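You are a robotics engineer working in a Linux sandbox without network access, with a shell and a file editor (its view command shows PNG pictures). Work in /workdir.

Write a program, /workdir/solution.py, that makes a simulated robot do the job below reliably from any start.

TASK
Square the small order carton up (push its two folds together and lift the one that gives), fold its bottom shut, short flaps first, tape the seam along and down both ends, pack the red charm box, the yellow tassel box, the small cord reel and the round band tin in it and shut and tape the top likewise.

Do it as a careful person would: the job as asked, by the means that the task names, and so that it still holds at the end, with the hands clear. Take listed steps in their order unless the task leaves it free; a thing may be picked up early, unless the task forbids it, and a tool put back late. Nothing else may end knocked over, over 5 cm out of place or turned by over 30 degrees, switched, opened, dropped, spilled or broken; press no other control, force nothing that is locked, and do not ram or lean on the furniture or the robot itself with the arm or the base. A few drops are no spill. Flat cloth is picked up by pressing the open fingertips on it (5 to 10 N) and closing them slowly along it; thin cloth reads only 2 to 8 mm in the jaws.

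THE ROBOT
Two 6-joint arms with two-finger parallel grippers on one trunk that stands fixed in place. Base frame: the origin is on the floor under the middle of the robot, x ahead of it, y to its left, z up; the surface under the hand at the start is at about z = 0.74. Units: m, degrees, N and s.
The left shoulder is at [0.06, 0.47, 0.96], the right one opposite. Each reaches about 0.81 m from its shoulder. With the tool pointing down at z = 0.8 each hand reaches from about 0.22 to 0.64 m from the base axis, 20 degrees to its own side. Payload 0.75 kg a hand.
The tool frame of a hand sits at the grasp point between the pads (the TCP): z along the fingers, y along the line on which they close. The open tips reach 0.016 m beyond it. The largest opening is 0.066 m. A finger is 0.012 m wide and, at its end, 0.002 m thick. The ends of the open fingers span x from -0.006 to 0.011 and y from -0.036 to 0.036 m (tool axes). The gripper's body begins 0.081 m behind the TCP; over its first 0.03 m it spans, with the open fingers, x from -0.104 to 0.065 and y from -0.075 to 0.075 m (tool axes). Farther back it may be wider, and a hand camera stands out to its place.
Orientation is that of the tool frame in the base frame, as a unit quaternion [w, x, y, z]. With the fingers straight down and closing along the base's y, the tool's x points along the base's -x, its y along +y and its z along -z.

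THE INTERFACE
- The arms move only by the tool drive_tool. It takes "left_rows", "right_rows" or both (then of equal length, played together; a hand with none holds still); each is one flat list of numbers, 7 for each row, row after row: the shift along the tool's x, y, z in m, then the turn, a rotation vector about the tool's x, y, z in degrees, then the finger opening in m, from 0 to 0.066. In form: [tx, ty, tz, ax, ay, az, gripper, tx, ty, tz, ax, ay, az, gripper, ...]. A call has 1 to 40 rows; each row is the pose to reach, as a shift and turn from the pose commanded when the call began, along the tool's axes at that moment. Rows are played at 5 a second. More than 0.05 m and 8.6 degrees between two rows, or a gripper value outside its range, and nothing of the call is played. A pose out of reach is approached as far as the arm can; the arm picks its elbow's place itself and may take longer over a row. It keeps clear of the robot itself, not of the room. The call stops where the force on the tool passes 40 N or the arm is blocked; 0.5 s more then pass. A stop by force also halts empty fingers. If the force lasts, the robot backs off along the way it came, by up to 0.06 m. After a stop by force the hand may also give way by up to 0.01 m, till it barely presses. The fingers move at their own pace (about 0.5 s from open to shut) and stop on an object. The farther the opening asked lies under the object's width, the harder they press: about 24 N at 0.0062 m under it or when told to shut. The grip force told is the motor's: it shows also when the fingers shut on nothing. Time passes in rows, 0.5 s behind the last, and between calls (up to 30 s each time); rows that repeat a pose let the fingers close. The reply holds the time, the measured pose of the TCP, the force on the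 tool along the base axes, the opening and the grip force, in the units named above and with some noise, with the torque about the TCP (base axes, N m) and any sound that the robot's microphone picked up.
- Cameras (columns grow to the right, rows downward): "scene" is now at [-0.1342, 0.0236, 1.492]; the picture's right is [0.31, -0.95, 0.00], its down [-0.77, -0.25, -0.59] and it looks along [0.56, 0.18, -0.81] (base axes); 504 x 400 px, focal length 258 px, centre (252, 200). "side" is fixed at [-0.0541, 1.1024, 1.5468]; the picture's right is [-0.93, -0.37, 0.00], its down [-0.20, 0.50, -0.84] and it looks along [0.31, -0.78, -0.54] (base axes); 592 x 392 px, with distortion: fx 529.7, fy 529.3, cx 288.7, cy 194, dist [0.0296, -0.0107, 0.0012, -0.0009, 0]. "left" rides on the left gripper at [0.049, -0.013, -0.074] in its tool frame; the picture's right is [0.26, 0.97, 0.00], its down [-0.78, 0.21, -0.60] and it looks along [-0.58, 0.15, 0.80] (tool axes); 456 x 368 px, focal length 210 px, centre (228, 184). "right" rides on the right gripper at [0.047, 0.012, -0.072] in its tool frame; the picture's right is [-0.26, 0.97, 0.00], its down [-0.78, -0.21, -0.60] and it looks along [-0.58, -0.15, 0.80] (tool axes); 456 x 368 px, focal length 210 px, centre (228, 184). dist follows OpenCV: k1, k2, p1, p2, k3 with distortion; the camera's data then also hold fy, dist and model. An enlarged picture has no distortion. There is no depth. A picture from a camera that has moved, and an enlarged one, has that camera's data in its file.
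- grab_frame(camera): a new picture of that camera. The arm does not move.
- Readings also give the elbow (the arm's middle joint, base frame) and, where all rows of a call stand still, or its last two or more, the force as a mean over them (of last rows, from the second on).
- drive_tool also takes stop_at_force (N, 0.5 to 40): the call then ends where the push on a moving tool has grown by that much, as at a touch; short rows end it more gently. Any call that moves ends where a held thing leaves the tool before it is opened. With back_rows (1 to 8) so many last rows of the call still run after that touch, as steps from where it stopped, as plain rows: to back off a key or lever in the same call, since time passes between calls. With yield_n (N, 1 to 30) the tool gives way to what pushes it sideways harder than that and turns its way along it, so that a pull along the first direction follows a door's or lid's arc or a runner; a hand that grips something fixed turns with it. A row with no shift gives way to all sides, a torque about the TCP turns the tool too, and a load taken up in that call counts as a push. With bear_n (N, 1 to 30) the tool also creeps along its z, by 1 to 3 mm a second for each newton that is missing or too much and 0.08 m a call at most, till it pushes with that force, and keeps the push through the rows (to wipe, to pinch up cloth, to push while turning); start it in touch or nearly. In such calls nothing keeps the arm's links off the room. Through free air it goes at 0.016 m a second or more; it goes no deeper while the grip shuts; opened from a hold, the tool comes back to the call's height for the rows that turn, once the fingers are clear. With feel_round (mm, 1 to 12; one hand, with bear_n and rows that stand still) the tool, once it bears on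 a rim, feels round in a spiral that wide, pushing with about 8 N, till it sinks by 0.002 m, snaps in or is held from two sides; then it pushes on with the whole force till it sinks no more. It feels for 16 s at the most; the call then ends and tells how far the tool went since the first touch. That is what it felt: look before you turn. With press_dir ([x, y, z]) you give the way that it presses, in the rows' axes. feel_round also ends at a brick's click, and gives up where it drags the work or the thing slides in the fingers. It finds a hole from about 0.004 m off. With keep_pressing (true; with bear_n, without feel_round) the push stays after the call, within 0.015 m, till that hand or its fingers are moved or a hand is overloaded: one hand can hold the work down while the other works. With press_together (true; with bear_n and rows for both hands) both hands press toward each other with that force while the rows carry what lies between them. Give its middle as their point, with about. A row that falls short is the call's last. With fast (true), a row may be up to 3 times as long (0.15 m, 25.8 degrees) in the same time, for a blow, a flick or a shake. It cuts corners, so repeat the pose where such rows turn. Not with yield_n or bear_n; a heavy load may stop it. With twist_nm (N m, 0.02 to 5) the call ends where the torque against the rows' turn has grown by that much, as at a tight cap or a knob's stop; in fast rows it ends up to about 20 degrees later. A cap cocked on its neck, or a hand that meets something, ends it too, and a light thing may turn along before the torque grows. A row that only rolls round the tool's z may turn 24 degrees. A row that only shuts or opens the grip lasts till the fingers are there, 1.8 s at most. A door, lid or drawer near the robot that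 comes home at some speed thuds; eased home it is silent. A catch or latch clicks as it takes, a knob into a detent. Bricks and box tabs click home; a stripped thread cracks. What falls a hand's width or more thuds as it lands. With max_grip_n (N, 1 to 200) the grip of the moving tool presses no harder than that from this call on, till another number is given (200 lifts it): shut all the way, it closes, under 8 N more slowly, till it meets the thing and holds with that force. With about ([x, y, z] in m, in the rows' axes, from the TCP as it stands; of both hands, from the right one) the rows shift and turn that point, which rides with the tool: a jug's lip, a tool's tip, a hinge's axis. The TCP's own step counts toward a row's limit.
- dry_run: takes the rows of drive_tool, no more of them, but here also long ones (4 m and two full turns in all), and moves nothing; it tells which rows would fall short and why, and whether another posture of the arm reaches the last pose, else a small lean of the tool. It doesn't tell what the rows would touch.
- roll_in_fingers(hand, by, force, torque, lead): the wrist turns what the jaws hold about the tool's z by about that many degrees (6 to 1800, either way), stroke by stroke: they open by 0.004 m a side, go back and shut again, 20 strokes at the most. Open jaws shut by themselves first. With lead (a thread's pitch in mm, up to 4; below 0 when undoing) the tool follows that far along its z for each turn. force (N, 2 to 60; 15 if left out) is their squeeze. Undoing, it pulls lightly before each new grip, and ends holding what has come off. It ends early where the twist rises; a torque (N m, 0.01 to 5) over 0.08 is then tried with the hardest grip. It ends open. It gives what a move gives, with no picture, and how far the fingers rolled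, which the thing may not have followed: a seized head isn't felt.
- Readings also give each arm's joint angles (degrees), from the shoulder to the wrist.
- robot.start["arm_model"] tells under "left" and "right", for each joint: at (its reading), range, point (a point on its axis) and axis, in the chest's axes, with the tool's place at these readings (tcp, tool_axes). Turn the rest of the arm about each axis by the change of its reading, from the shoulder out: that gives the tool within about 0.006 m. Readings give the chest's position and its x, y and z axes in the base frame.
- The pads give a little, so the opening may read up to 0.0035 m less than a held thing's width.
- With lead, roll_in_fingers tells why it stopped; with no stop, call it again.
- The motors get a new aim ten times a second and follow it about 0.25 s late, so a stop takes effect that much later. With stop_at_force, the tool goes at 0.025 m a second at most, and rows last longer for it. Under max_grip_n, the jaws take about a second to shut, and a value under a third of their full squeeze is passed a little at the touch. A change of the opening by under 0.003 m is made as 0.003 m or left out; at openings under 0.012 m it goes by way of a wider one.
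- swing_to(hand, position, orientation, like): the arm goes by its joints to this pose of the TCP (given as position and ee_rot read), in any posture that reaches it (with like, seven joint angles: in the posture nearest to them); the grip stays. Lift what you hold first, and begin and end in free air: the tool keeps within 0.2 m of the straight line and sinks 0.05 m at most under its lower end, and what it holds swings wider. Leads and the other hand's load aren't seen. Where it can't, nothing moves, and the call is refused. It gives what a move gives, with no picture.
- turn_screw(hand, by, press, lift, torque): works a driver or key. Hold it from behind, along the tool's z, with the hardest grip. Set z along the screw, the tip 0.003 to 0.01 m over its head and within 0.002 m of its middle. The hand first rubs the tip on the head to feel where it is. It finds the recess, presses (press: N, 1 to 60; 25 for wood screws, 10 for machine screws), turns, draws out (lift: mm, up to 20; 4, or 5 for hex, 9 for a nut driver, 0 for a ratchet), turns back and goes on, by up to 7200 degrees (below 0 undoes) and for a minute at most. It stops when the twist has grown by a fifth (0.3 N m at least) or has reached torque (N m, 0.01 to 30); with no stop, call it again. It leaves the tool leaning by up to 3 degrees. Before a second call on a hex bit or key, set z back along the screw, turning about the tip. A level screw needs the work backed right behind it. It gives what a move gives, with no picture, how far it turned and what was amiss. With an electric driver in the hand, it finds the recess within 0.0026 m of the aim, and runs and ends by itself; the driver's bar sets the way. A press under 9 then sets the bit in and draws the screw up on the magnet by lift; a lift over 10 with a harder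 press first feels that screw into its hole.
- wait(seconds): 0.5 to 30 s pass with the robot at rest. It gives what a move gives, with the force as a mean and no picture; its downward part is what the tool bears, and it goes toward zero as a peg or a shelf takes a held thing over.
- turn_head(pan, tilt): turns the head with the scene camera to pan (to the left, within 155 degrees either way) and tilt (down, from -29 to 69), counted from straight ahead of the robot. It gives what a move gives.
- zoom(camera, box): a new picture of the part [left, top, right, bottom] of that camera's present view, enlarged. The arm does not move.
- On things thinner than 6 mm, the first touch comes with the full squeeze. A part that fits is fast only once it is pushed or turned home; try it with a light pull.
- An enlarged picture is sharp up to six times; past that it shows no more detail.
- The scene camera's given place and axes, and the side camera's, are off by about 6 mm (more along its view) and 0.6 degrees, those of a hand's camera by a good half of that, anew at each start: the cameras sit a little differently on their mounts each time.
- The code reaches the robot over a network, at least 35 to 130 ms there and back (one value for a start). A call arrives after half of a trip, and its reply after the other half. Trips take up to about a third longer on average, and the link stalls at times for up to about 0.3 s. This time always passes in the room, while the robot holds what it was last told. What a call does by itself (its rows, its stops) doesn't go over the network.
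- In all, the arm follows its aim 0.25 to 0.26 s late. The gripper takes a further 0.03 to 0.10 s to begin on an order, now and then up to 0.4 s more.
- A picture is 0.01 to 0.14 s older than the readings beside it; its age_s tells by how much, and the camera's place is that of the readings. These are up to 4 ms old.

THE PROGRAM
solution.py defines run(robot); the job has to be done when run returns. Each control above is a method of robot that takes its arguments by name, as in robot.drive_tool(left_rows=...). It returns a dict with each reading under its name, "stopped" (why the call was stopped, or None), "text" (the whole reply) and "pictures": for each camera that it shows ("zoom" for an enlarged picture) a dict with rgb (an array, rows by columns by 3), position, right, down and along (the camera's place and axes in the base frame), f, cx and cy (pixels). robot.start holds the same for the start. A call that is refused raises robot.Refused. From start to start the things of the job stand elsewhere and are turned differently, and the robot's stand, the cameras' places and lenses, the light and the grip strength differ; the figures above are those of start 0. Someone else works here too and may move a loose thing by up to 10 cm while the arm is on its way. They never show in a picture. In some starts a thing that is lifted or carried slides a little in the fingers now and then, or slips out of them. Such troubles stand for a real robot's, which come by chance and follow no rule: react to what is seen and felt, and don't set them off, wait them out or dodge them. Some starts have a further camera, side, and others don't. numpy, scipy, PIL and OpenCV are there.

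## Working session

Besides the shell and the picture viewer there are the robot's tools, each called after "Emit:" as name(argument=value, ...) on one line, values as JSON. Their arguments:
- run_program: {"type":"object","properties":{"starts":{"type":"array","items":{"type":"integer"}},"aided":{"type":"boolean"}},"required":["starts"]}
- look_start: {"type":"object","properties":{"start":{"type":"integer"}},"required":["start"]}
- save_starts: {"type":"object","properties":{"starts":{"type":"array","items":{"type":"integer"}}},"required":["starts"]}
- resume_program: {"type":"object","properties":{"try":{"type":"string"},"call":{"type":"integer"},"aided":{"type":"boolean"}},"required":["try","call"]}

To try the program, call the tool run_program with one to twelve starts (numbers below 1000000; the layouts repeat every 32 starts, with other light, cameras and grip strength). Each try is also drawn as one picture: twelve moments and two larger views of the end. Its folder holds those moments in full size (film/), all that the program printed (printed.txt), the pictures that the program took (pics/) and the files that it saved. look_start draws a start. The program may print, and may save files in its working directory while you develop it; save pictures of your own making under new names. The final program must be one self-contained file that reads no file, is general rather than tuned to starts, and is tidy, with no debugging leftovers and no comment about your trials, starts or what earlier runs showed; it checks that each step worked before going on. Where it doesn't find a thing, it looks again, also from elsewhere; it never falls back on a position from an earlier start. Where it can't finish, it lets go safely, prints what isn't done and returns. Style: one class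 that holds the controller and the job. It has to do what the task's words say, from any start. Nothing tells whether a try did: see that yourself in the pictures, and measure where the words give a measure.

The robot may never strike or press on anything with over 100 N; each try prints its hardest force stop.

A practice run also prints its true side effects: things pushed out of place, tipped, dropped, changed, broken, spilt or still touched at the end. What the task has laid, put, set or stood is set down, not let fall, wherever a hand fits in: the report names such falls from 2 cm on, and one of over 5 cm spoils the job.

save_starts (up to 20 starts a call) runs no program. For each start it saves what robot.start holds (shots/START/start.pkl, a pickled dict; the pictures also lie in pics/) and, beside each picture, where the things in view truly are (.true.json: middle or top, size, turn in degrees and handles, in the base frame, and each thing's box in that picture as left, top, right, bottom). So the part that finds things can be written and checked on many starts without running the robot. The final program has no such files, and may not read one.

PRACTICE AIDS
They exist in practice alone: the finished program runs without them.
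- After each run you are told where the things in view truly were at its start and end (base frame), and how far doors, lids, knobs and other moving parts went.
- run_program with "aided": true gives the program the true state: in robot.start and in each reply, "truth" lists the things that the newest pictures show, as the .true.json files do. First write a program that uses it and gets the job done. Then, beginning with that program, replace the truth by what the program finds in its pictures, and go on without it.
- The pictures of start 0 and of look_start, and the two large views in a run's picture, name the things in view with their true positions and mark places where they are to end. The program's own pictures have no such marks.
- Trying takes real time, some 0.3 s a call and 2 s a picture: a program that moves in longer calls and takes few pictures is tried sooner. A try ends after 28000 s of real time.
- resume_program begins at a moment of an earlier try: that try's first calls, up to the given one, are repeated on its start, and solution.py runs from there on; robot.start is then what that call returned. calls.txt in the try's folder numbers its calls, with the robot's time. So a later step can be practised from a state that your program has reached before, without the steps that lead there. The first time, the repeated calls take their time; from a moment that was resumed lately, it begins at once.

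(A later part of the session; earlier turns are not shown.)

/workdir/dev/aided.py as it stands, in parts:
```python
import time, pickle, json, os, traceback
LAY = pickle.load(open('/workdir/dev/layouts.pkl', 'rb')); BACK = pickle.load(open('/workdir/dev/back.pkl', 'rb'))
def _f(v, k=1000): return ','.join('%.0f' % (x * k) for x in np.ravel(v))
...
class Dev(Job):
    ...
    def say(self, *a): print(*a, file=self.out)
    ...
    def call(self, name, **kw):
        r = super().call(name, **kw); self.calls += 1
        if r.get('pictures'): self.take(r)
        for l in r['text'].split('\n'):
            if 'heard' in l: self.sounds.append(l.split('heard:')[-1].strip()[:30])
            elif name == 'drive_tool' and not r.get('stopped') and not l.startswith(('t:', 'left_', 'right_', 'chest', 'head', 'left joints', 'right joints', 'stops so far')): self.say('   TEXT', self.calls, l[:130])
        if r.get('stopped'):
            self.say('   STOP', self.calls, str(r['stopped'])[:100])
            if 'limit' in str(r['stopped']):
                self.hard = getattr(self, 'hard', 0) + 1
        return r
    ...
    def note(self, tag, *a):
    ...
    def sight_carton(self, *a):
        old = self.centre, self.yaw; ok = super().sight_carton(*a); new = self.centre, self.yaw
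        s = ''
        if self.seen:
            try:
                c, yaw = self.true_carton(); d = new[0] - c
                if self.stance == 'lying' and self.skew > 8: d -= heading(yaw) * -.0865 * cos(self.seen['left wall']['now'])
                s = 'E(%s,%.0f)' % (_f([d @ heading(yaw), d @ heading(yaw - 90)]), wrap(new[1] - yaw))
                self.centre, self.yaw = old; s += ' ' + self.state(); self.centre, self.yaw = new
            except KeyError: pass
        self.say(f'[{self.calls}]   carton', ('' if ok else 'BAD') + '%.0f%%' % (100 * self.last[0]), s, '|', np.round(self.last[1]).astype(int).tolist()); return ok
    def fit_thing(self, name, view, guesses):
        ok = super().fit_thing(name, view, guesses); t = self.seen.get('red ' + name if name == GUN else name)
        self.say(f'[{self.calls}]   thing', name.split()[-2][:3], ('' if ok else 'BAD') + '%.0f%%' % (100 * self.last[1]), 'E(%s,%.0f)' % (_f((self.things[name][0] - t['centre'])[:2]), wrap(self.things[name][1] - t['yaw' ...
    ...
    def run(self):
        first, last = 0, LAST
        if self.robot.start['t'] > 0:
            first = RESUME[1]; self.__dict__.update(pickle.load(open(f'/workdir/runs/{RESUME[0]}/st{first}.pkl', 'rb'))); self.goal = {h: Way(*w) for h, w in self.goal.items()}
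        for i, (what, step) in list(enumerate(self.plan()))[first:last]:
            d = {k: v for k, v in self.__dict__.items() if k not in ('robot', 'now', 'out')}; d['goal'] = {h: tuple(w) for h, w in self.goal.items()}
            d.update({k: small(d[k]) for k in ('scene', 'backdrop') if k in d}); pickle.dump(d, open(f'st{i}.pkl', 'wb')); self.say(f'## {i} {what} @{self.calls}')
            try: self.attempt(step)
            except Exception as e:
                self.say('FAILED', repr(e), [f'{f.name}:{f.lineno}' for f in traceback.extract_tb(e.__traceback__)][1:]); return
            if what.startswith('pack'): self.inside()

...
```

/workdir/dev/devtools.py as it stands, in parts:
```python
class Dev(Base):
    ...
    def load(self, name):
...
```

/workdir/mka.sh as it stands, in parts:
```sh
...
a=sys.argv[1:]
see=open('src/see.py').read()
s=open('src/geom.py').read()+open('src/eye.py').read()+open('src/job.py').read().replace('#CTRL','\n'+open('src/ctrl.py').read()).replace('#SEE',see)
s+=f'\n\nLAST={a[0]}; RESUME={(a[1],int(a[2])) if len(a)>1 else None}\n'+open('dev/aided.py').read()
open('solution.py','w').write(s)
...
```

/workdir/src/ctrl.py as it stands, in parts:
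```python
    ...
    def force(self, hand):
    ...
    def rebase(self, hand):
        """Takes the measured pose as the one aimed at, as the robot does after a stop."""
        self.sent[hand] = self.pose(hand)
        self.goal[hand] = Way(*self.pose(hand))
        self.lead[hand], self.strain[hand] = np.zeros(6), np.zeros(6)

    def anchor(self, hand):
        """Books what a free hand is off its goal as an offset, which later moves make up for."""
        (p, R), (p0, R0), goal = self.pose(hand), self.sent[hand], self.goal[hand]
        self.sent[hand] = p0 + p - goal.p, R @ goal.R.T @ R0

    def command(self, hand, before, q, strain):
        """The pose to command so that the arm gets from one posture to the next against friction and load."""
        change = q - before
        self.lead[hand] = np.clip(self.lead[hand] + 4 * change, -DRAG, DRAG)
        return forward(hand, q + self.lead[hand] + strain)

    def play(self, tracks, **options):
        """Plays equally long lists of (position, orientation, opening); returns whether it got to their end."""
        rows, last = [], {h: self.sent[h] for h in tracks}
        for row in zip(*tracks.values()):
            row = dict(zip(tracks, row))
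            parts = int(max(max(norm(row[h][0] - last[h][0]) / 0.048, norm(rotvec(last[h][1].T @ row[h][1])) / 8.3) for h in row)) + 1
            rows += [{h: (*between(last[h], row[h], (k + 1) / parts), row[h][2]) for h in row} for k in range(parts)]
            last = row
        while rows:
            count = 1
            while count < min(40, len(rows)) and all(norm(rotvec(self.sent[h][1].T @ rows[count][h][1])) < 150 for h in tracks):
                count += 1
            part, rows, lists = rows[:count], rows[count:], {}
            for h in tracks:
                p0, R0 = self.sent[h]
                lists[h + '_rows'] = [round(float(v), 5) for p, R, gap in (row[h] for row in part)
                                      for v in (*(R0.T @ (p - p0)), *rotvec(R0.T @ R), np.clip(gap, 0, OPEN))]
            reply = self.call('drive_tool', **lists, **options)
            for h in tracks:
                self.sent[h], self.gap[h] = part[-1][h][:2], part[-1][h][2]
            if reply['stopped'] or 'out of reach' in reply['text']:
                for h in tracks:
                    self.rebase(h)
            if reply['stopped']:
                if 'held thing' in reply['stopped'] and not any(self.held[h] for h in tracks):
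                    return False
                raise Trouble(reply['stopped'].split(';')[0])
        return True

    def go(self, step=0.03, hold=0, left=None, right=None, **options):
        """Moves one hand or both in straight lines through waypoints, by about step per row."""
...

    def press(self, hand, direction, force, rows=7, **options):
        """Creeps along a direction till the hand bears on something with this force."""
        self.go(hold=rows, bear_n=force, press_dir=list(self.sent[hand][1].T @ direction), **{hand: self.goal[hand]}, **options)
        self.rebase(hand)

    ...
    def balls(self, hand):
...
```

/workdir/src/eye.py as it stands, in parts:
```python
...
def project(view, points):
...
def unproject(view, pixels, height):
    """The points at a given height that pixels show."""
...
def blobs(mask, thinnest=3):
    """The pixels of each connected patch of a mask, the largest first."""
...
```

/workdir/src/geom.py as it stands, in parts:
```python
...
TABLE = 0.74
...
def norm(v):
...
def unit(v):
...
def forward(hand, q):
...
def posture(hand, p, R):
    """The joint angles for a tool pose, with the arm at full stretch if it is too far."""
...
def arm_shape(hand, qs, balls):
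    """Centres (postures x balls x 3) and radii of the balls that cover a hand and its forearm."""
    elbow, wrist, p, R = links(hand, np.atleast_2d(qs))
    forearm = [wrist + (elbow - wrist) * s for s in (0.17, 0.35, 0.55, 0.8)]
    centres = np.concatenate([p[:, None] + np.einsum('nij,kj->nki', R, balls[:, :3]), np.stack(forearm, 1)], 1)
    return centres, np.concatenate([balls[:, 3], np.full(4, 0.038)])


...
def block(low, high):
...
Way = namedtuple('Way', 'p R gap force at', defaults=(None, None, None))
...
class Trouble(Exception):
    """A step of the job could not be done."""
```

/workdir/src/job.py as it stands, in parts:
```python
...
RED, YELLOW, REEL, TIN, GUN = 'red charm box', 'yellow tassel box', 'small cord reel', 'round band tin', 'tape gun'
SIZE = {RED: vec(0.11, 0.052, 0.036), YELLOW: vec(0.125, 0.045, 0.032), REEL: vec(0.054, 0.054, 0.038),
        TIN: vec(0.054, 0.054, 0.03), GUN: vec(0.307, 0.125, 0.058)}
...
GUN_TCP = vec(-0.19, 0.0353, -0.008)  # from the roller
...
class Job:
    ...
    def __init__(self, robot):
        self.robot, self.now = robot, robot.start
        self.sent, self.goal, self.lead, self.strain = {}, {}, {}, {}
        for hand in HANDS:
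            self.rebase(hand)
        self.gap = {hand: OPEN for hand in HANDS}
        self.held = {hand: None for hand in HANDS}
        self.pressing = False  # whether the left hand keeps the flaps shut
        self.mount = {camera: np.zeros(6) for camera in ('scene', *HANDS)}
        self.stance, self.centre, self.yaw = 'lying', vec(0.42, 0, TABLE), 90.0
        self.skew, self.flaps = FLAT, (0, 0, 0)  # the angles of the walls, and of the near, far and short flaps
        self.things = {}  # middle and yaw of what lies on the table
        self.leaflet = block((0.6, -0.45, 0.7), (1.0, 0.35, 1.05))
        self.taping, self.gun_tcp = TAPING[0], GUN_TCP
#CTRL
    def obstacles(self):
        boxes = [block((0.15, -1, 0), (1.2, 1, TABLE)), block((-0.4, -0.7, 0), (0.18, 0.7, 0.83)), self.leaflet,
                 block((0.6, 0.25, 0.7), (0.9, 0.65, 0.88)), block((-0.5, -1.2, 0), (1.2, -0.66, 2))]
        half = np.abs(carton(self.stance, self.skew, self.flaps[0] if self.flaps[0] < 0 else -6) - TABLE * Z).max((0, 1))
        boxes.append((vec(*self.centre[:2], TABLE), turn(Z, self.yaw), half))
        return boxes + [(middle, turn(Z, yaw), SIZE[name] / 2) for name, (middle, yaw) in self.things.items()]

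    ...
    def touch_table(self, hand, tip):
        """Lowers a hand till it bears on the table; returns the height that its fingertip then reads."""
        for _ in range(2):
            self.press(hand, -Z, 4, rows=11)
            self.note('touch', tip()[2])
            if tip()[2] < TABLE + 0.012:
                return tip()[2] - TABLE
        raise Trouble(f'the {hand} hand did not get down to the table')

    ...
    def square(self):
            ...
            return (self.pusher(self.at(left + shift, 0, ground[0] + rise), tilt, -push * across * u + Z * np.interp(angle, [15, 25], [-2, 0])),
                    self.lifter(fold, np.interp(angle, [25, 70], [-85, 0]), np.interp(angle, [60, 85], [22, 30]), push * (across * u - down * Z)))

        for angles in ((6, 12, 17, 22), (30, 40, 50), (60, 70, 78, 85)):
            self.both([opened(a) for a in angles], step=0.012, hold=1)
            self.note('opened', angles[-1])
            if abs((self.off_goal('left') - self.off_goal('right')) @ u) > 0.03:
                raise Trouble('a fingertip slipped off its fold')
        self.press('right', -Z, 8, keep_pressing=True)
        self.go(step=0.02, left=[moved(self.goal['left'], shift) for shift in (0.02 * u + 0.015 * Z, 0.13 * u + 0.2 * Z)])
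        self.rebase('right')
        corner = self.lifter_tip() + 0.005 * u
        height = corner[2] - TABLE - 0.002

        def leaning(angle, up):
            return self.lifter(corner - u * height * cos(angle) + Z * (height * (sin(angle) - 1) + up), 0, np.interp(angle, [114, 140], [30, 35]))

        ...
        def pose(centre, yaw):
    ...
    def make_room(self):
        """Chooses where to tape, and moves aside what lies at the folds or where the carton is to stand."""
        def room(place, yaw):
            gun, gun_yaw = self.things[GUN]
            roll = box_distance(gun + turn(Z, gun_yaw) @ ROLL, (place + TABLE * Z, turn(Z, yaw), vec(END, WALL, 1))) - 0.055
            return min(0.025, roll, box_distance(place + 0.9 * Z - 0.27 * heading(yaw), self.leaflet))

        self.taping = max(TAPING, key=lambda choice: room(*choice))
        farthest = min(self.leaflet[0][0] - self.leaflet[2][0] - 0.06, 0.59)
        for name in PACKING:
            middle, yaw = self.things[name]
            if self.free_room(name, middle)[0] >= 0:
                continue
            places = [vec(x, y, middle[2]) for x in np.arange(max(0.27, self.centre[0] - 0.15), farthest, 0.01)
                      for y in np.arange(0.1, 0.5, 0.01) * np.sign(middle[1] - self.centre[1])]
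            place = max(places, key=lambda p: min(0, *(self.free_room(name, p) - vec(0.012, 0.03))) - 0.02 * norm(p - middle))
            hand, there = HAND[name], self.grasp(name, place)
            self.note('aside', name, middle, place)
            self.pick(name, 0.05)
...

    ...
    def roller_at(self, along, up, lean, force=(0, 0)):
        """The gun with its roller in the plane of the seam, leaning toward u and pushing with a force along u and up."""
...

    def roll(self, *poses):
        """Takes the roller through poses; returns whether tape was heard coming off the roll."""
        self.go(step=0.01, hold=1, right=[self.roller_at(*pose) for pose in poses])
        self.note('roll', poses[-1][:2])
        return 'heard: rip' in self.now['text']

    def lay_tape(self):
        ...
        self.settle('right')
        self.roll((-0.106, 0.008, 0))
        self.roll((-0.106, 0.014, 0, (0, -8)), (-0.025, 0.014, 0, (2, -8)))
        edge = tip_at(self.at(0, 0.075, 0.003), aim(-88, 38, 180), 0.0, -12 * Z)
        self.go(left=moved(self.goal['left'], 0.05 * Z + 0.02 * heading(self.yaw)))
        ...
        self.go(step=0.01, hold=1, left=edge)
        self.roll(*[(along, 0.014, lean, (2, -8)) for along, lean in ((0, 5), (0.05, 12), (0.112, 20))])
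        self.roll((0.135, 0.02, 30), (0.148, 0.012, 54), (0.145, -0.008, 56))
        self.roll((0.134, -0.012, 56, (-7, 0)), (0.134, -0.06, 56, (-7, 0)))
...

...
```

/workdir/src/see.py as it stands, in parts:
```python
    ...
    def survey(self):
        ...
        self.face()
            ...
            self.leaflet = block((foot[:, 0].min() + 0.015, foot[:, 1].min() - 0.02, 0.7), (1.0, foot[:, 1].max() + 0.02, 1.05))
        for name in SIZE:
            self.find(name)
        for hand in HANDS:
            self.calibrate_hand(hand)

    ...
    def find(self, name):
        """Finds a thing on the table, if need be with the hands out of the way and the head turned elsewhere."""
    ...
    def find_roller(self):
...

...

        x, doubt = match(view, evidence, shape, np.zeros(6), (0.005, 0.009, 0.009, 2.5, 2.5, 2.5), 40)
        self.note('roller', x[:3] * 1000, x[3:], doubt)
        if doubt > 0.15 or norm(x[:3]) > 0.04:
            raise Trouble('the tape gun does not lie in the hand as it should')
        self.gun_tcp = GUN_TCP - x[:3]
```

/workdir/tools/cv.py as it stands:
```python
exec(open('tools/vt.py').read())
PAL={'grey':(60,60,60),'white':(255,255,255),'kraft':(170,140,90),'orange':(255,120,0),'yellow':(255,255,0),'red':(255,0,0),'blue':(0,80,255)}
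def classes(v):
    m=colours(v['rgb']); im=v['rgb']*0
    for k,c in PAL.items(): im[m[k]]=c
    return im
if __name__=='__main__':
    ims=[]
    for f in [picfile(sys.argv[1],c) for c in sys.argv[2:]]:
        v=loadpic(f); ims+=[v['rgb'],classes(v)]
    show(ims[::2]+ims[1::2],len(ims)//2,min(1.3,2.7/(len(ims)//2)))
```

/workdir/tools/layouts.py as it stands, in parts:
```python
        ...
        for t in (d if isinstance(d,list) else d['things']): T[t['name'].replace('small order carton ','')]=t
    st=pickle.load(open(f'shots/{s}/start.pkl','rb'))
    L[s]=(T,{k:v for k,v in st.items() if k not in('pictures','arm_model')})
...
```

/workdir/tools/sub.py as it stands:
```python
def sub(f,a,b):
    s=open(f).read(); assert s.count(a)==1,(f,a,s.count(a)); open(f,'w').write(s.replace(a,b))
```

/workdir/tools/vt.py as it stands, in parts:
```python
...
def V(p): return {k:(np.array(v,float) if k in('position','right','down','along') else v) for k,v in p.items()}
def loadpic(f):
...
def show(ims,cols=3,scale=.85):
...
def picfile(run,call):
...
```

```bash
cd /workdir && cat runs/069*/log.txt | cut -c1-200
```

```text
## 7 tape the bottom @179
[184|329] tent : L e(1,2,-1) F(1,-2,9) g45 R e(-2,2,3) F(0,1,1) g0 | wall88 L96 N90 F90 R96 d(-2,-0) yaw148 z876 t90
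[185]   thing tap 6% 
[187]   thing tap 7% E(4,2,-4)
[189]   thing tap 7% E(8,0,-4)
[192|336] at tape: L e(1,2,-1) F(2,-1,10) g45 R e(-0,-1,-1) F(0,-1,1) g44 | wall88 L96 N90 F90 R96 d(-1,1) yaw148 z876 t90
[195|340] gripped tape: L e(1,2,-1) F(2,-2,10) g45 R e(-0,-1,-2) F(-2,-1,3) g23 | wall88 L96 N90 F90 R96 d(-1,1) yaw148 z876 t90
[197]   carton 1% E(2,-1,0) wall88 L96 N90 F90 R96 d(-1,1) yaw148 z876 t90 | [92, 90, 90]
   roller [-3,9,-3] [-1,-0,1] 0.09
   gun centre off -8,1,-1
[205] roll (-0.106, 0.036) read(-108,-1,29) F(-3,4,-1) g21.8 gun(-5,1,-1) t90/90 | wall88 L96 N90 F90 R96 d(-2,1) yaw148 z876 t90 rip
[209] roll (-0.106, 0.008) read(-106,4,19) F(-1,-0,-4) g21.8 gun(-5,1,-2) t91/91 | wall88 L96 N90 F90 R96 d(-2,1) yaw148 z876 t90
[211] roll (-0.025, 0.014) read(-16,-1,14) F(-2,3,-0) g21.8 gun(-4,1,-1) t90/90 | wall88 L96 N90 F90 R96 d(-2,1) yaw148 z876 t90 rip
[216] roll (0.112, 0.014) read(137,-9,6) F(-1,-2,-5) g21.8 gun(-4,2,-1) t89/89 | wall88 F90 L96 N90 d(-1,-3) yaw148 z876 t90 snap, rip snap, rip, rip
[218] roll (0.145, -0.008) read(142,3,-5) F(-0,-0,-4) g21.8 gun(-5,1,-1) t90/92 | wall88 F90 L96 R96 N90 d(-1,-3) yaw148 z876 t90
[220] roll (0.134, -0.06) read(119,6,-49) F(4,0,-2) g23.2 gun(-3,-3,0) t92/93 | wall88 F90 L96 R96 N90 d(-1,-4) yaw149 z876 t90 rip
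[222] roll (0.13, 0.1) read(136,-1,103) F(1,1,-4) g23.2 gun(-1,-3,-0) t90/91 | wall88 F90 L96 R96 N90 d(-1,-4) yaw149 z876 t90 snap
   STOP 225 stopped in row 15 (right hand): the arm was blocked (upper arm on something outside); the commanded 
!TROUBLE stopped in row 15 (right hand): the arm was blocked (upper arm on something outside)
   TEXT 226 the right upper arm leant on something, up to 5 N
[232]   carton 2% E(1,0,-1)  N90 R96 L96 F90 d(-1,-0) yaw149 z876 t90 | [92, 90, 90]
[237|426] tent : L e(-3,3,-1) F(-0,0,12) g46 | wall88 L96 N90 F90 R96 d(-0,-2) yaw149 z876 t90
[238]   thing tap 6% 
[241]   thing tap 6% E(7,1,-4)
[244]   thing tap 7% E(8,-0,-4)
[247|438] at tape: L e(-3,3,-1) F(0,-1,10) g46 R e(2,-2,1) F(-0,-0,0) g44 | wall88 L96 N90 F90 R96 d(-0,-2) yaw149 z876 t90
[250|442] gripped tape: L e(-3,3,-1) F(0,-1,10) g46 R e(3,-2,1) F(-0,0,5) g22 | wall88 L96 N90 F90 R96 d(-0,-2) yaw149 z876 t90
[252]   carton 2% E(-0,1,-1) wall88 L96 N90 F90 R96 d(-0,-2) yaw149 z876 t90 | [92, 90, 90]
   roller [-1,13,-7] [-2,0,1] 0.09
   gun centre off -9,1,-3
[260] roll (-0.106, 0.036) read(-107,-2,31) F(-2,4,-2) g21.8 gun(-7,0,-3) t91/90 | wall88 L96 N90 F90 R96 d(-1,-1) yaw149 z876 t90 rip, rip
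[264] roll (-0.106, 0.008) read(-106,3,17) F(0,-0,-2) g21.8 gun(-6,0,-4) t92/91 | wall88 L96 N90 F90 R96 d(-1,-1) yaw149 z876 t90
[266] roll (-0.025, 0.014) read(-15,-4,10) F(-1,4,-2) g21.8 gun(-6,1,-4) t90/89 | wall88 L96 N90 F90 R96 d(-1,-1) yaw149 z876 t90 snap
[271] roll (0.112, 0.014) read(136,-9,5) F(-1,-3,-5) g21.8 gun(-6,0,-4) t90/89 | wall88 F90 L96 N90 d(0,-4) yaw149 z876 t90 rip
[273] roll (0.145, -0.008) read(143,2,-6) F(1,0,-4) g21.8 gun(-7,-0,-3) t90/92 | wall88 F90 L96 R96 N90 d(0,-4) yaw149 z876 t90
[275] roll (0.134, -0.06) read(119,7,-48) F(5,0,-3) g22.4 gun(-6,-1,-4) t91/93 | wall88 F90 L96 R96 N90 d(-1,-4) yaw149 z876 t90 rip
[277] roll (0.13, 0.1) read(134,-3,102) F(0,1,-4) g22.4 gun(-5,-2,-3) t91/91 | wall88 F90 L96 R96 N90 d(-1,-4) yaw149 z876 t90 snap
   STOP 280 stopped in row 15 (right hand): the arm was blocked (upper arm on something outside); the commanded 
!TROUBLE stopped in row 15 (right hand): the arm was blocked (upper arm on something outside)
[281|500] end : R e(0,0,0) F(-0,-1,-6) g22 |  d(-1,0) yaw149 z876 t90
FAILED RuntimeError('dev stop') ['attempt:593', 'note:1341']
```

```bash
cd /workdir && ls runs/069_start0 runs/069_start0/film | tr '\n' ' '; python3 - <<'E'
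exec(open('tools/vt.py').read())
ims=[loadpic(picfile('069',c))['rgb'] for c in (209+0,211,216,222,232)] 
import os
f=sorted(glob.glob('runs/069_start0/film/*'))[-1]
ims.append(cv2.imread(f)[...,::-1])
show(ims,3,.8)
E
```

```text
runs/069_start0: calls.txt film film.png log.txt pics printed.txt solution.py st7.pkl  runs/069_start0/film: 00_0s.png 01_25s.png 02_50s.png 03_68s.png 04_94s.png 05_125s.png 06_168s.png 07_209s.png 08_276s.png 09_333s.png 10_414s.png 11_500s.png 
```

View /workdir/view/a.png

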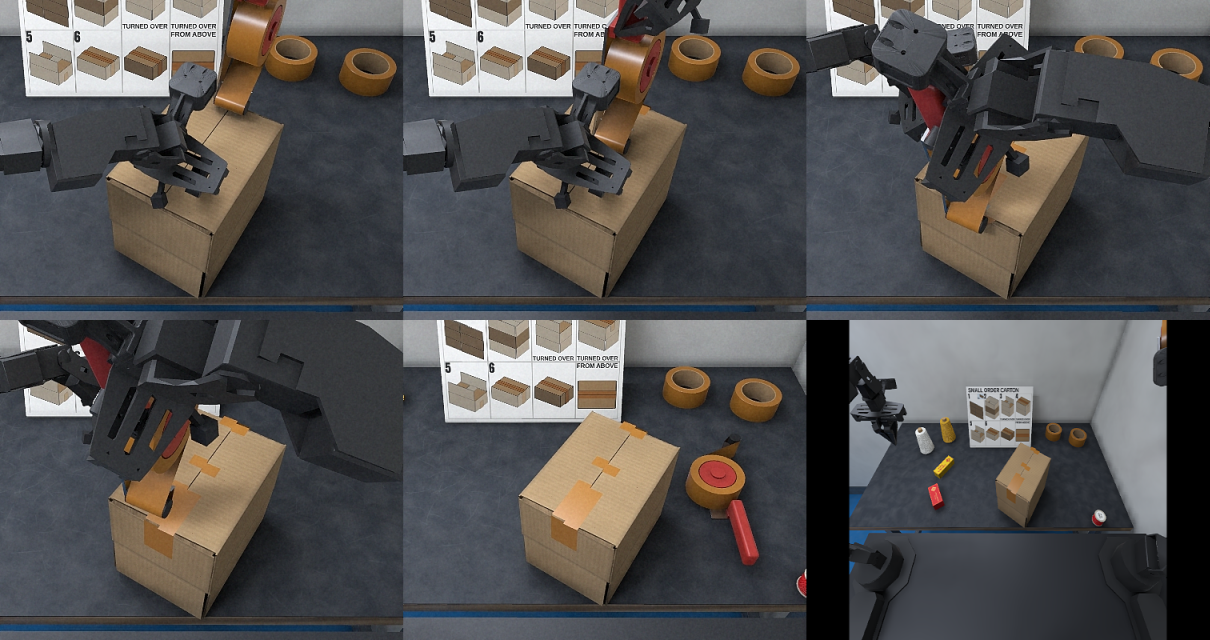

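```bash
cd /workdir && cat > tools/tb.py <<'E'
exec(open('tools/vt.py').read())
LAY=pickle.load(open('dev/layouts.pkl','rb'))
ims=[]
for s in range(32):
    v=V(pickle.load(open(f'shots/{s}/start.pkl','rb'))['pictures']['scene'])
    xs,ys=np.meshgrid(np.arange(1.0,0.1,-.005),np.arange(.8,-1.0,-.005),indexing='ij')
    px=project(v,np.stack([xs,ys,0*xs+.74],-1)).astype(np.float32)
    im=cv2.remap(v['rgb'],px[...,0],px[...,1],cv2.INTER_LINEAR); im=np.clip(im*1.6,0,255).astype(np.uint8)
    for y in (-.47,0,.47): cv2.line(im,(int((.8-y)/.005),150),(int((.8-y)/.005),180),(0,255,0),1)
    cv2.putText(im,str(s),(2,14),0,.5,(255,255,0)); ims.append(im)
show([ims[i] for i in (0,1,3,4,6,10,11,13,17,18,26,30)],3,1)
E
python3 tools/tb.py && echo ok; python3 -c "
import pickle; L=pickle.load(open('/workdir/dev/layouts.pkl','rb')); print(type(L)); print(L[0].keys() if hasattr(L[0],'keys') else L[0])"
```

```text
ok
<class 'dict'>
({'small order carton': {'name': 'small order carton', 'centre': [0.432, 0.135, 0.742], 'size': [0.24, 0.101, 0.004], 'yaw': -90.0, 'tilt': 0, 'foot_top_z': [0.74, 0.743]}, 'red charm box': {'name': 'red charm box', 'centre': [0.384, 0.394, 0.758], 'size': [0.11, 0.052, 0.036], 'yaw': -149.0, 'tilt': 0, 'foot_top_z': [0.74, 0.776], 'box': [190, 165, 208, 196]}, 'inside': {'name': 'small order carton inside', 'top': [0.387, 0.135, 0.828], 'size': [0.228, 0.158], 'yaw': -90.0}, 'yellow tassel box': {'name': 'yellow tassel box', 'centre': [0.562, 0.394, 0.756], 'size': [0.125, 0.045, 0.032], 'yaw': 148.0, 'tilt': 0, 'foot_top_z': [0.74, 0.772], 'box': [201, 137, 233, 161]}, 'small cord reel': {'name': 'small cord reel', 'centre': [0.285, -0.196, 0.759], 'size': [0.054, 0.054, 0.038], 'yaw': 19.0, 'tilt': 0, 'foot_top_z': [0.74, 0.778], 'box': [350, 239, 372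, 260]}, 'round band tin': {'name': 'round band tin', 'centre': [0.524, -0.213, 0.755], 'size': [0.054, 0.054, 0.03], 'yaw': 101.0, 'tilt': 0, 'foot_top_z': [0.74, 0.77], 'box': [362, 184, 380, 200]}, 'left bottom flap': {'name': 'small order carton left bottom flap', 'centre': [0.342, 0.17, 0.749], 'handles': [[0.307, 0.143, 0.75]], 'moves': 'turns', 'axis': [0.0, -1.0, 0.03], 'pivot': [0.385, 0.17, 0.749], 'now': 0.0, 'shut_open': [90.0, 0.0], 'box': [227, 191, 279, 222]}, 'left wall': {'name': 'small order carton left wall', 'centre': [0.432, 0.17, 0.749], 'moves': 'turns', 'axis': [-1.0, 0.0, 0.0], 'pivot': [0.432, 0.085, 0.75], 'now': 2.0, 'shut_open': [90.0, 0.0], 'box': [234, 173, 286, 202]}, 'front bottom flap': {'name': 'small order carton front bottom flap', 'centre': [0.338, 0.135, 0.742], 'handles': [[0.303, 0.174, 0.742]], 'moves': 'turns', 'axis': [0.0, 1.0, 0.0], 'pivot': [0.381, 0.135, 0.742], 'now': 0.0, 'shut_open': [90.0, 0.0], 'box': [226, 204, 293, 230]}, 'back bottom flap': {'name': 'small order carton back bottom flap', 'centre': [0.338, -0.035, 0.752], 'handles': [[0.303, -0.074, 0.752]], 'moves': 'turns', 'axis': [0.0, -1.0, 0.0], 'pivot': [0.381, -0.035, 0.752], 'now': 0.0, 'shut_open': [90.0, 0.0], 'box': [274, 203, 349, 243]}, 'left top flap': {'name': 'small order carton left top flap', 'centre': [0.522, 0.17, 0.749], 'handles': [[0.557, 0.17, 0.749]], 'moves': 'turns', 'axis': [0.0, 1.0, -0.03], 'pivot': [0.479, 0.17, 0.749], 'now': 0.0, 'shut_open': [90.0, 0.0], 'box': [244, 157, 291, 182]}, 'back wall': {'name': 'small order carton back wall', 'centre': [0.432, -0.035, 0.752], 'moves': 'turns', 'axis': [-1.0, 0.0, 0.0], 'pivot': [0.432, -0.155, 0.75], 'now': 178.0, 'shut_open': [90.0, 0.0], 'box': [279, 181, 353, 221]}, 'front top flap': {'name':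 'small order carton front top flap', 'centre': [0.526, 0.135, 0.742], 'handles': [[0.561, 0.135, 0.742]], 'moves': 'turns', 'axis': [0.0, -1.0, 0.0], 'pivot': [0.483, 0.135, 0.742], 'now': 0.0, 'shut_open': [90.0, 0.0]}, 'back top flap': {'name': 'small order carton back top flap', 'centre': [0.526, -0.035, 0.752], 'handles': [[0.561, -0.035, 0.752]], 'moves': 'turns', 'axis': [0.0, 1.0, 0.0], 'pivot': [0.483, -0.035, 0.752], 'now': 0.0, 'shut_open': [90.0, 0.0], 'box': [288, 165, 354, 197]}}, {'stopped': None, 'text': 't: 0.0\nleft_position: [0.3378, 0.2458, 1.0045]\nleft_ee_rot: [-0.004, 0.002, 1.0, 0.005]\nleft_force: [-0.5, 0.4, 0.3]\nleft_moment: [-0.01, -0.05, -0.01]\nleft_finger_gap: 0.066\nleft_gripper_force: 0.1\nleft_joint angles: [39.0, 0.9, 0.0, 99.6, -0.1, 80.3, 38.8]\nleft_elbow: [0.1099, 0.4289, 1.2591]\nright_position: [0.2867, -0.0256, 1.0446]\nright_ee_rot: [-0.003, -0.003, 1.0, -0.008]\nright_force: [0.4, 0.1, -1.2]\nright_moment: [0.01, -0.01, -0.03]\nright_finger_gap: 0.066\nright_gripper_force: 0.2\nright_joint angles: [63.0, 31.8, 0.0, 46.5, 0.0, 102.7, 62.6]\nright_elbow: [0.1551, -0.284, 1.184]\nchest position: [0.0, 0.0, 0.9601]\nchest axes: [[1.0, 0.0, 0.0], [0.0, 1.0, 0.0], [0.0, 0.0, 1.0]]\nhead pan, tilt: [17.9, 54.1]', 't': 0.0, 'left_position': [0.3378, 0.2458, 1.0045], 'left_ee_rot': [-0.004, 0.002, 1.0, 0.005], 'left_force': [-0.5, 0.4, 0.3], 'left_moment': [-0.01, -0.05, -0.01], 'left_finger_gap': 0.066, 'left_gripper_force': 0.1, 'left_joint angles': [39.0, 0.9, 0.0, 99.6, -0.1, 80.3, 38.8], 'left_elbow': [0.1099, 0.4289, 1.2591], 'right_position': [0.2867, -0.0256, 1.0446], 'right_ee_rot': [-0.003, -0.003, 1.0, -0.008], 'right_force': [0.4, 0.1, -1.2], 'right_moment': [0.01, -0.01, -0.03], 'right_finger_gap': 0.066, 'right_gripper_force':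 0.2, 'right_joint angles': [63.0, 31.8, 0.0, 46.5, 0.0, 102.7, 62.6], 'right_elbow': [0.1551, -0.284, 1.184], 'chest position': [0.0, 0.0, 0.9601], 'chest axes': [[1.0, 0.0, 0.0], [0.0, 1.0, 0.0], [0.0, 0.0, 1.0]], 'head pan, tilt': [17.9, 54.1]})
```

View /workdir/view/a.png

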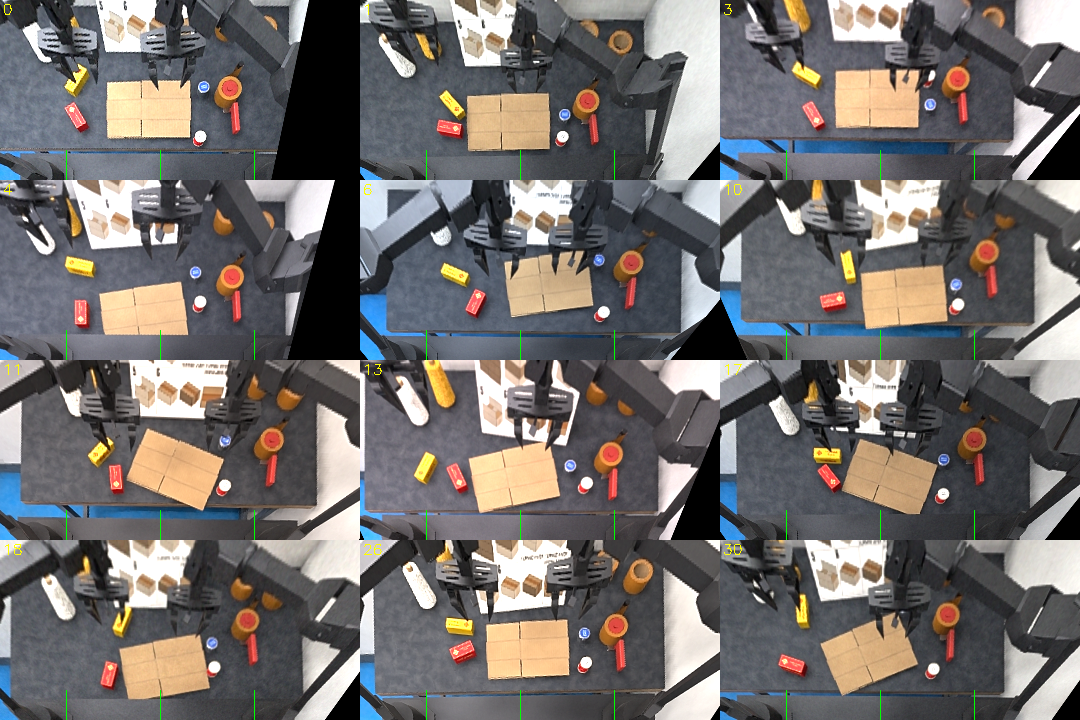

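```bash
cd /workdir && python3 - <<'E'
exec(open('tools/sub.py').read())
sub('src/geom.py','''cover a hand and its forearm."""''','''cover a hand and its arm."""''')
sub('src/geom.py',"""    forearm = [wrist + (elbow - wrist) * s for s in (0.17, 0.35, 0.55, 0.8)]
    centres = np.concatenate([p[:, None] + np.einsum('nij,kj->nki', R, balls[:, :3]), np.stack(forearm, 1)], 1)
    return centres, np.concatenate([balls[:, 3], np.full(4, 0.038)])""","""    forearm = [wrist + (elbow - wrist) * s for s in (0.17, 0.35, 0.55, 0.8, 1.1)]
    centres = np.concatenate([p[:, None] + np.einsum('nij,kj->nki', R, balls[:, :3]), np.stack(forearm, 1)], 1)
    return centres, np.concatenate([balls[:, 3], [0.038] * 4 + [0.06]])""")
sub('src/ctrl.py',"""        self.sent[hand] = self.pose(hand)
        self.goal[hand] = Way(*self.pose(hand))
""","""        self.sent[hand], self.offset[hand] = self.pose(hand), (np.zeros(3), np.eye(3))
        self.goal[hand] = Way(*self.pose(hand))
""")
sub('src/ctrl.py',"""        (p, R), (p0, R0), goal = self.pose(hand), self.sent[hand], self.goal[hand]
        self.sent[hand] = p0 + p - goal.p, R @ goal.R.T @ R0
""","""        (p, R), goal = self.pose(hand), self.goal[hand]
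        p0, R0 = forward(hand, posture(hand, goal.p, goal.R) + self.lead[hand])
        self.offset[hand] = self.sent[hand][0] - p0 + goal.p - p, goal.R @ R.T @ self.sent[hand][1] @ R0.T
""")
sub('src/ctrl.py',"""        return forward(hand, q + self.lead[hand] + strain)
""","""        p, R = forward(hand, q + self.lead[hand] + strain)
        return p + self.offset[hand][0], self.offset[hand][1] @ R
""")
sub('src/ctrl.py',"""                self.sent[h], self.gap[h] = part[-1][h][:2], part[-1][h][2]
""","""                self.sent[h], self.gap[h] = self.pose(h) if 'bear_n' in options else part[-1][h][:2], part[-1][h][2]
""")
sub('src/ctrl.py',"""            reply = self.call('drive_tool', **lists, **options)
""","""                if bearing is not None:
                    options.update(bear_n=norm(bearing), press_dir=list(R0.T @ unit(bearing)))
            reply = self.call('drive_tool', **lists, **options)
""")
sub('src/ctrl.py',"def play(self, tracks, **options):","def play(self, tracks, bearing=None, **options):")
sub('src/ctrl.py',"self.pose(h) if 'bear_n' in options else part[-1][h][:2]","part[-1][h][:2] if bearing is None else self.pose(h)")
sub('src/ctrl.py',"""    def press(self, hand, direction, force, rows=7, **options):
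        \"\"\"Creeps along a direction till the hand bears on something with this force.\"\"\"
        self.go(hold=rows, bear_n=force, press_dir=list(self.sent[hand][1].T @ direction), **{hand: self.goal[hand]}, **options)
""","""    def press(self, hand, force, rows=7, **options):
        \"\"\"Creeps down till the hand bears on something with this force.\"\"\"
        self.go(hold=rows, bearing=-force * Z, **{hand: self.goal[hand]}, **options)
""")
sub('src/job.py',"self.press(hand, -Z, 4, rows=11)","self.press(hand, 4, rows=11)")
sub('src/job.py',"self.press('right', -Z, 8,","self.press('right', 8,")
sub('src/job.py',"self.sent, self.goal, self.lead, self.strain = {}, {}, {}, {}","self.sent, self.goal, self.offset, self.lead, self.strain = {}, {}, {}, {}, {}")
sub('src/job.py',"block((-0.5, -1.2, 0), (1.2, -0.66, 2))]","block((-0.5, -1.5, 0), (1.2, self.wall, 2))]")
sub('src/job.py',"""        self.taping, self.gun_tcp""","""        self.edge, self.wall = 0.22, -0.6  # x of the table's near edge, and y of the wall on its right
        self.taping, self.gun_tcp""")
sub('src/job.py',"np.arange(max(0.27, self.centre[0] - 0.15), farthest, 0.01)","np.arange(self.edge + 0.05, farthest, 0.01)")
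sub('src/see.py',"""        for name in SIZE:
            self.find(name)
""","""        for patch in blobs(view['blue']):
            floor = unproject(view, patch, TABLE)
            if floor[:, 0].min() < 0.24:
                self.edge = floor[np.abs(floor[:, 1]) < 0.4, 0].max(initial=self.edge)
        for name in SIZE:
            self.find(name)
        self.wall = self.things[GUN][0][1] - 0.24
""")
sub('src/see.py',"""        self.note('roller', x[:3] * 1000, x[3:], doubt)
        if doubt > 0.15 or norm(x[:3]) > 0.04:
            raise Trouble('the tape gun does not lie in the hand as it should')
        self.gun_tcp = GUN_TCP - x[:3]
""","""        ray = unit(roller - view['position']) @ G
        shift = x[:3] - ray * (ray @ x[:3])  # one picture tells too little of the distance
        self.note('roller', shift * 1000, x[3:], doubt)
        if doubt > 0.2 or norm(shift) > 0.04:
            raise Trouble('the tape gun does not lie in the hand as it should')
        self.gun_tcp = GUN_TCP - shift
""")
sub('src/job.py',"""    def roll(self, *poses):
        \"\"\"Takes the roller through poses; returns whether tape was heard coming off the roll.\"\"\"
        self.go(step=0.01, hold=1, right=[self.roller_at(*pose) for pose in poses])
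""","""    def roll(self, *poses, **options):
        \"\"\"Takes the roller through poses; returns whether tape was heard coming off the roll.\"\"\"
        self.go(step=0.01, hold=1, right=[self.roller_at(*pose) for pose in poses], **options)
""")
sub('src/job.py',"""        self.roll((-0.106, 0.008, 0))
        self.roll((-0.106, 0.014, 0, (0, -8)), (-0.025, 0.014, 0, (2, -8)))
""","""        self.roll((-0.106, 0.008, 0))
        self.roll(*[(-0.106, 0.008, 0)] * 7, (-0.025, 0.008, 0), bearing=-7 * Z)
""")
sub('src/job.py',"""        self.roll(*[(along, 0.014, lean, (2, -8)) for along, lean in ((0, 5), (0.05, 12), (0.112, 20))])
""","""        self.roll(*[(along, 0.008, lean) for along, lean in [(-0.03, 0)] * 7 + [(0, 5), (0.05, 12), (0.108, 20)]], bearing=-7 * Z)
""")
sub('dev/aided.py',"self.goal = {h: Way(*w) for h, w in self.goal.items()}","self.goal = {h: Way(*w) for h, w in self.goal.items()}; self.hard = self.tr = 0; self.sounds = []")
sub('dev/aided.py',"except KeyError: pass\n    def find_roller","except KeyError: pass\n    def survey(self):\n        super().survey(); self.say('   edge %.2f wall %.2f' % (self.edge, self.wall))\n    def find_roller")
E
grep -n "def anchor" -A6 src/ctrl.py; ./mka.sh 8 068_start0 7
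```

```text
35:    def anchor(self, hand):
36-        """Books what a free hand is off its goal as an offset, which later moves make up for."""
37-        (p, R), goal = self.pose(hand), self.goal[hand]
38-        p0, R0 = forward(hand, posture(hand, goal.p, goal.R) + self.lead[hand])
39-        self.offset[hand] = self.sent[hand][0] - p0 + goal.p - p, goal.R @ R.T @ self.sent[hand][1] @ R0.T
40-
41-    def command(self, hand, before, q, strain):
```

Emit:
resume_program(try="068_start0", call=179, aided=true)

```text
start 0: the program ran to its end; ended at 634 s after 175 calls; force stops 0; side effects: none; picture: runs/070_start0/film.png
truly, at the start (base frame, m): small order carton middle [0.432, 0.135, 0.742], turned -90.0 degrees; red charm box middle [0.384, 0.394, 0.758], turned -149.0 degrees; small order carton inside top [0.387, 0.135, 0.828], turned -90.0 degrees; yellow tassel box middle [0.562, 0.394, 0.756], turned 148.0 degrees; small cord reel middle [0.285, -0.196, 0.759], turned 19.0 degrees; round band tin middle [0.524, -0.213, 0.755], turned 101.0 degrees; small order carton left bottom flap middle [0.342, 0.17, 0.749], turned to 0.0 degrees (shut 90.0, open 0.0); small order carton left wall middle [0.432, 0.17, 0.749], turned to 2.0 degrees (shut 90.0, open 0.0); small order carton front bottom flap middle [0.338, 0.135, 0.742], turned to 0.0 degrees (shut 90.0, open 0.0); small order carton back bottom flap middle [0.338, -0.035, 0.752], turned to 0.0 degrees (shut 90.0, open 0.0); small order carton left top flap middle [0.522, 0.17, 0.749], turned to 0.0 degrees (shut 90.0, open 0.0); small order carton back wall middle [0.432, -0.035, 0.752], turned to 178.0 degrees (shut 90.0, open 0.0); small order carton front top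 flap middle [0.526, 0.135, 0.742], turned to 0.0 degrees (shut 90.0, open 0.0); small order carton back top flap middle [0.526, -0.035, 0.752], turned to 0.0 degrees (shut 90.0, open 0.0)
truly, at the end (base frame, m): small order carton middle [0.345, -0.158, 0.876], turned -31.0 degrees; red charm box middle [0.384, 0.394, 0.758], turned -149.0 degrees; small order carton inside top [0.389, -0.083, 0.921], turned -31.0 degrees; yellow tassel box middle [0.562, 0.394, 0.756], turned 148.0 degrees; small cord reel middle [0.279, -0.466, 0.759], turned 0.0 degrees; round band tin middle [0.558, -0.2, 0.755], turned 117.0 degrees; small order carton front bottom flap middle [0.367, -0.121, 0.927], turned to 90.2 degrees (shut 90.0, open 0.0); small order carton right bottom flap middle [0.461, -0.124, 0.918], turned to 96.4 degrees (shut 90.0, open 0.0); small order carton right wall middle [0.497, -0.147, 0.876], turned to 87.7 degrees (shut 90.0, open 0.0); red tape gun middle [0.459, -0.343, 0.769], turned -4.0 degrees; small order carton left bottom flap middle [0.323, -0.046, 0.918], turned to 96.3 degrees (shut 90.0, open 0.0); small order carton back bottom flap middle [0.417, -0.049, 0.927], turned to 90.4 degrees (shut 90.0, open 0.0); small order carton front top flap middle [0.345, -0.157, 0.783], turned to 1.3 degrees (shut 90.0, open 0.0)
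truly, parts that move: small order carton left bottom flap turns from 90 (shut) to 0 (open) degrees: 0 at the start, 0 to 96.4 on the way, 96.3 at the end; small order carton left wall turns from 90 (shut) to 0 (open) degrees: 2 at the start, 2 to 87.9 on the way, 87.7 at the end; small order carton front bottom flap turns from 90 (shut) to 0 (open) degrees: 0 at the start, 0 to 90.3 on the way, 90.2 at the end; small order carton back bottom flap turns from 90 (shut) to 0 (open) degrees: 0 at the start, 0 to 90.4 on the way, 90.4 at the end; small order carton left top flap turns from 90 (shut) to 0 (open) degrees: 0 at the start, 0 to 0 on the way, 0 at the end; small order carton back wall turns from 90 (shut) to 0 (open) degrees: 178 at the start, 92.1 to 178 on the way, 92.3 at the end; small order carton front top flap turns from 90 (shut) to 0 (open) degrees: 0 at the start, 0 to 4.2 on the way, 1.3 at the end; small order carton back top flap turns from 90 (shut) to 0 (open) degrees: 0 at the start, -2.5 to 1 on the way, 0.5 at the end
```

```bash
cd /workdir && cat runs/070*/log.txt | sed 's/| wall.*yaw/| yaw/' | cut -c1-200
```

```text
## 7 tape the bottom @179
[184|329] tent : L e(2,5,1) F(2,-2,9) g46 R e(-2,2,3) F(0,1,1) g0 | yaw148 z876 t90
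[185]   thing tap 6% 
[187]   thing tap 7% E(4,3,-4)
[191]   thing tap 8% E(8,-0,-4)
[196|340] at tape: L e(2,5,-1) F(2,-2,10) g46 R e(-4,-3,-3) F(-0,-1,-0) g44 | yaw149 z876 t90
[199|343] gripped tape: L e(2,5,-1) F(1,-1,11) g46 R e(-5,-2,-3) F(-1,-2,3) g23 | yaw149 z876 t90
[201]   carton 1% E(1,0,-0) wall88 L96 N90 F90 R96 d(-0,-0) yaw149 z876 t90 | [93, 90, 90]
   roller [-4,5,2] [-1,-1,1] 0.09
   gun centre off -4,2,1
[210] roll (-0.106, 0.036) read(-111,3,36) F(-2,5,-2) g21.8 gun(-0,1,1) t89/90 | yaw149 z876 t90 rip
[213] roll (-0.106, 0.008) read(-104,5,19) F(-2,2,7) g21.8 gun(-0,1,2) t89/91 | yaw149 z876 t90 rip
[215] roll (-0.025, 0.008) read(-27,3,19) F(-2,2,4) g21.8 gun(-0,2,2) t89/92 | yaw149 z876 t90 rip, rip
[220] roll (0.108, 0.008) read(93,3,14) F(-2,-2,4) g22.0 gun(-2,3,2) t87/91 | yaw149 z876 t90 rip, rip, rip
[222] roll (0.145, -0.008) read(161,0,-13) F(-1,-0,-2) g21.8 gun(-1,1,3) t87/90 | yaw149 z876 t90 rip
[224] roll (0.134, -0.06) read(131,-1,-58) F(2,-0,-2) g22.4 gun(-0,-0,2) t87/91 | yaw149 z876 t90
[226] roll (0.13, 0.1) read(144,1,92) F(1,1,-5) g22.4 gun(1,-1,2) t87/89 | yaw149 z876 t90
[235]   carton 2% E(1,1,-1)  N90 R96 F90 L96 d(-1,-1) yaw149 z876 t90 | [92, 89, 90]
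   taped [0.87,0]
!TROUBLE the tape does not cover the seam
[238]   carton 2% E(1,1,-1)  N90 R96 L96 F90 d(-1,-1) yaw149 z876 t90 | [92, 90, 90]
[244|433] tent : L e(-4,3,-1) F(-1,1,10) g46 | yaw149 z876 t90 snap
[245]   thing tap 6% 
[248]   thing tap 7% E(4,2,-4)
[250]   thing tap 7% E(8,-1,-4)
[253|445] at tape: L e(-4,3,-1) F(-1,1,10) g46 R e(0,-1,-1) F(-0,-1,0) g44 | yaw149 z876 t90
[256|448] gripped tape: L e(-4,3,-1) F(-0,0,10) g46 R e(1,-1,-1) F(-0,-1,4) g22 | yaw149 z876 t90
[258]   carton 2% E(-0,1,-0) wall88 L96 N90 F90 R96 d(-0,-1) yaw149 z876 t90 | [93, 90, 90]
   roller [-7,6,-3] [-1,0,2] 0.09
   gun centre off -8,1,-2
[267] roll (-0.106, 0.036) read(-104,3,31) F(-3,5,-2) g21.8 gun(-5,-0,-2) t90/90 | yaw149 z876 t90 rip
[271] roll (-0.106, 0.008) read(-106,-1,17) F(-0,-0,-1) g21.8 gun(-5,1,-1) t91/91 | yaw149 z876 t90
[273] roll (-0.025, 0.008) read(-32,3,16) F(-2,2,5) g21.8 gun(-5,1,-0) t90/92 | yaw149 z876 t90 rip, rip, rip
[278] roll (0.108, 0.008) read(98,4,12) F(-1,-2,5) g21.8 gun(-7,2,0) t88/92 | yaw149 z876 t90 rip, rip, rip
[280] roll (0.145, -0.008) read(161,0,-14) F(0,-1,-4) g21.8 gun(-7,1,-0) t87/90 | yaw149 z876 t90 rip
[282] roll (0.134, -0.06) read(131,-1,-60) F(3,0,-2) g22.0 gun(-6,-0,0) t88/91 | yaw149 z876 t90
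[284] roll (0.13, 0.1) read(145,0,92) F(-0,0,-5) g22.0 gun(-5,-1,0) t87/89 | yaw149 z876 t90
[293]   carton 2% E(1,1,-0)  N90 R96 F90 L96 d(-1,-1) yaw149 z876 t90 | [92, 90, 90]
   taped [0.9,0]
!TROUBLE the tape does not cover the seam
[296]   carton 2% E(1,1,-0)  N90 R96 L96 F90 d(-1,-1) yaw149 z876 t90 | [92, 90, 90]
[302|538] tent : L e(-3,3,-1) F(-0,0,10) g46 | yaw149 z876 t90 snap
[303]   thing tap 5% 
[306]   thing tap 6% E(4,1,-4)
[309]   thing tap 6% E(9,-2,-4)
[312|551] at tape: L e(-3,3,-1) F(0,0,8) g46 R e(0,-1,-0) F(-0,-1,0) g44 | yaw149 z876 t90
[315|554] gripped tape: L e(-3,3,-1) F(-1,1,7) g46 R e(1,-2,-1) F(-2,-1,4) g22 | yaw149 z876 t90
[317]   carton 2% E(0,1,-0) wall88 L96 N90 F90 R96 d(-1,-1) yaw149 z876 t90 | [92, 90, 90]
   roller [-7,6,-1] [-1,-0,1] 0.09
   gun centre off -9,1,-1
[326] roll (-0.106, 0.036) read(-110,4,33) F(-2,4,-3) g21.8 gun(-6,1,-1) t90/90 | yaw149 z876 t90 rip
[330] roll (-0.106, 0.008) read(-104,-0,16) F(0,0,2) g21.8 gun(-6,1,-1) t91/91 | yaw149 z876 t90 rip
[332] roll (-0.025, 0.008) read(-28,2,16) F(-1,4,4) g21.8 gun(-6,1,-0) t90/92 | yaw149 z876 t90 rip, rip
[337] roll (0.108, 0.008) read(98,3,12) F(-2,-2,4) g22.0 gun(-8,2,1) t87/92 | yaw149 z876 t90 rip, rip, rip
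[339] roll (0.145, -0.008) read(164,-1,-19) F(-1,-0,-3) g21.8 gun(-7,1,1) t87/90 | yaw149 z876 t90 rip
[341] roll (0.134, -0.06) read(131,-0,-64) F(3,-1,-3) g22.0 gun(-6,1,1) t87/91 | yaw149 z876 t90
[343] roll (0.13, 0.1) read(149,-1,86) F(1,2,-4) g22.0 gun(-6,-0,0) t86/89 | yaw149 z876 t90
[352]   carton 2% E(1,2,-0)  N90 R96 L96 F90 d(-2,-1) yaw149 z876 t90 | [92, 90, 90]
   taped [0.87,0]
!TROUBLE the tape does not cover the seam
[354|634] end : |  N90 R96 L96 F90 d(-1,-2) yaw149 z876 t90 snap
FAILED RuntimeError('dev stop') ['attempt:598', 'note:1353']
```

```bash
cd /workdir && grep -E "^23[4-8] " runs/070_start0/calls.txt | cut -c1-40; python3 tools/cv.py 070 236 && echo ok
```

```text
234 420.5 s drive_tool
235 420.7 s zoom
236 421.1 s zoom
237 422.2 s drive_tool
238 422.3 s zoom
ok
```

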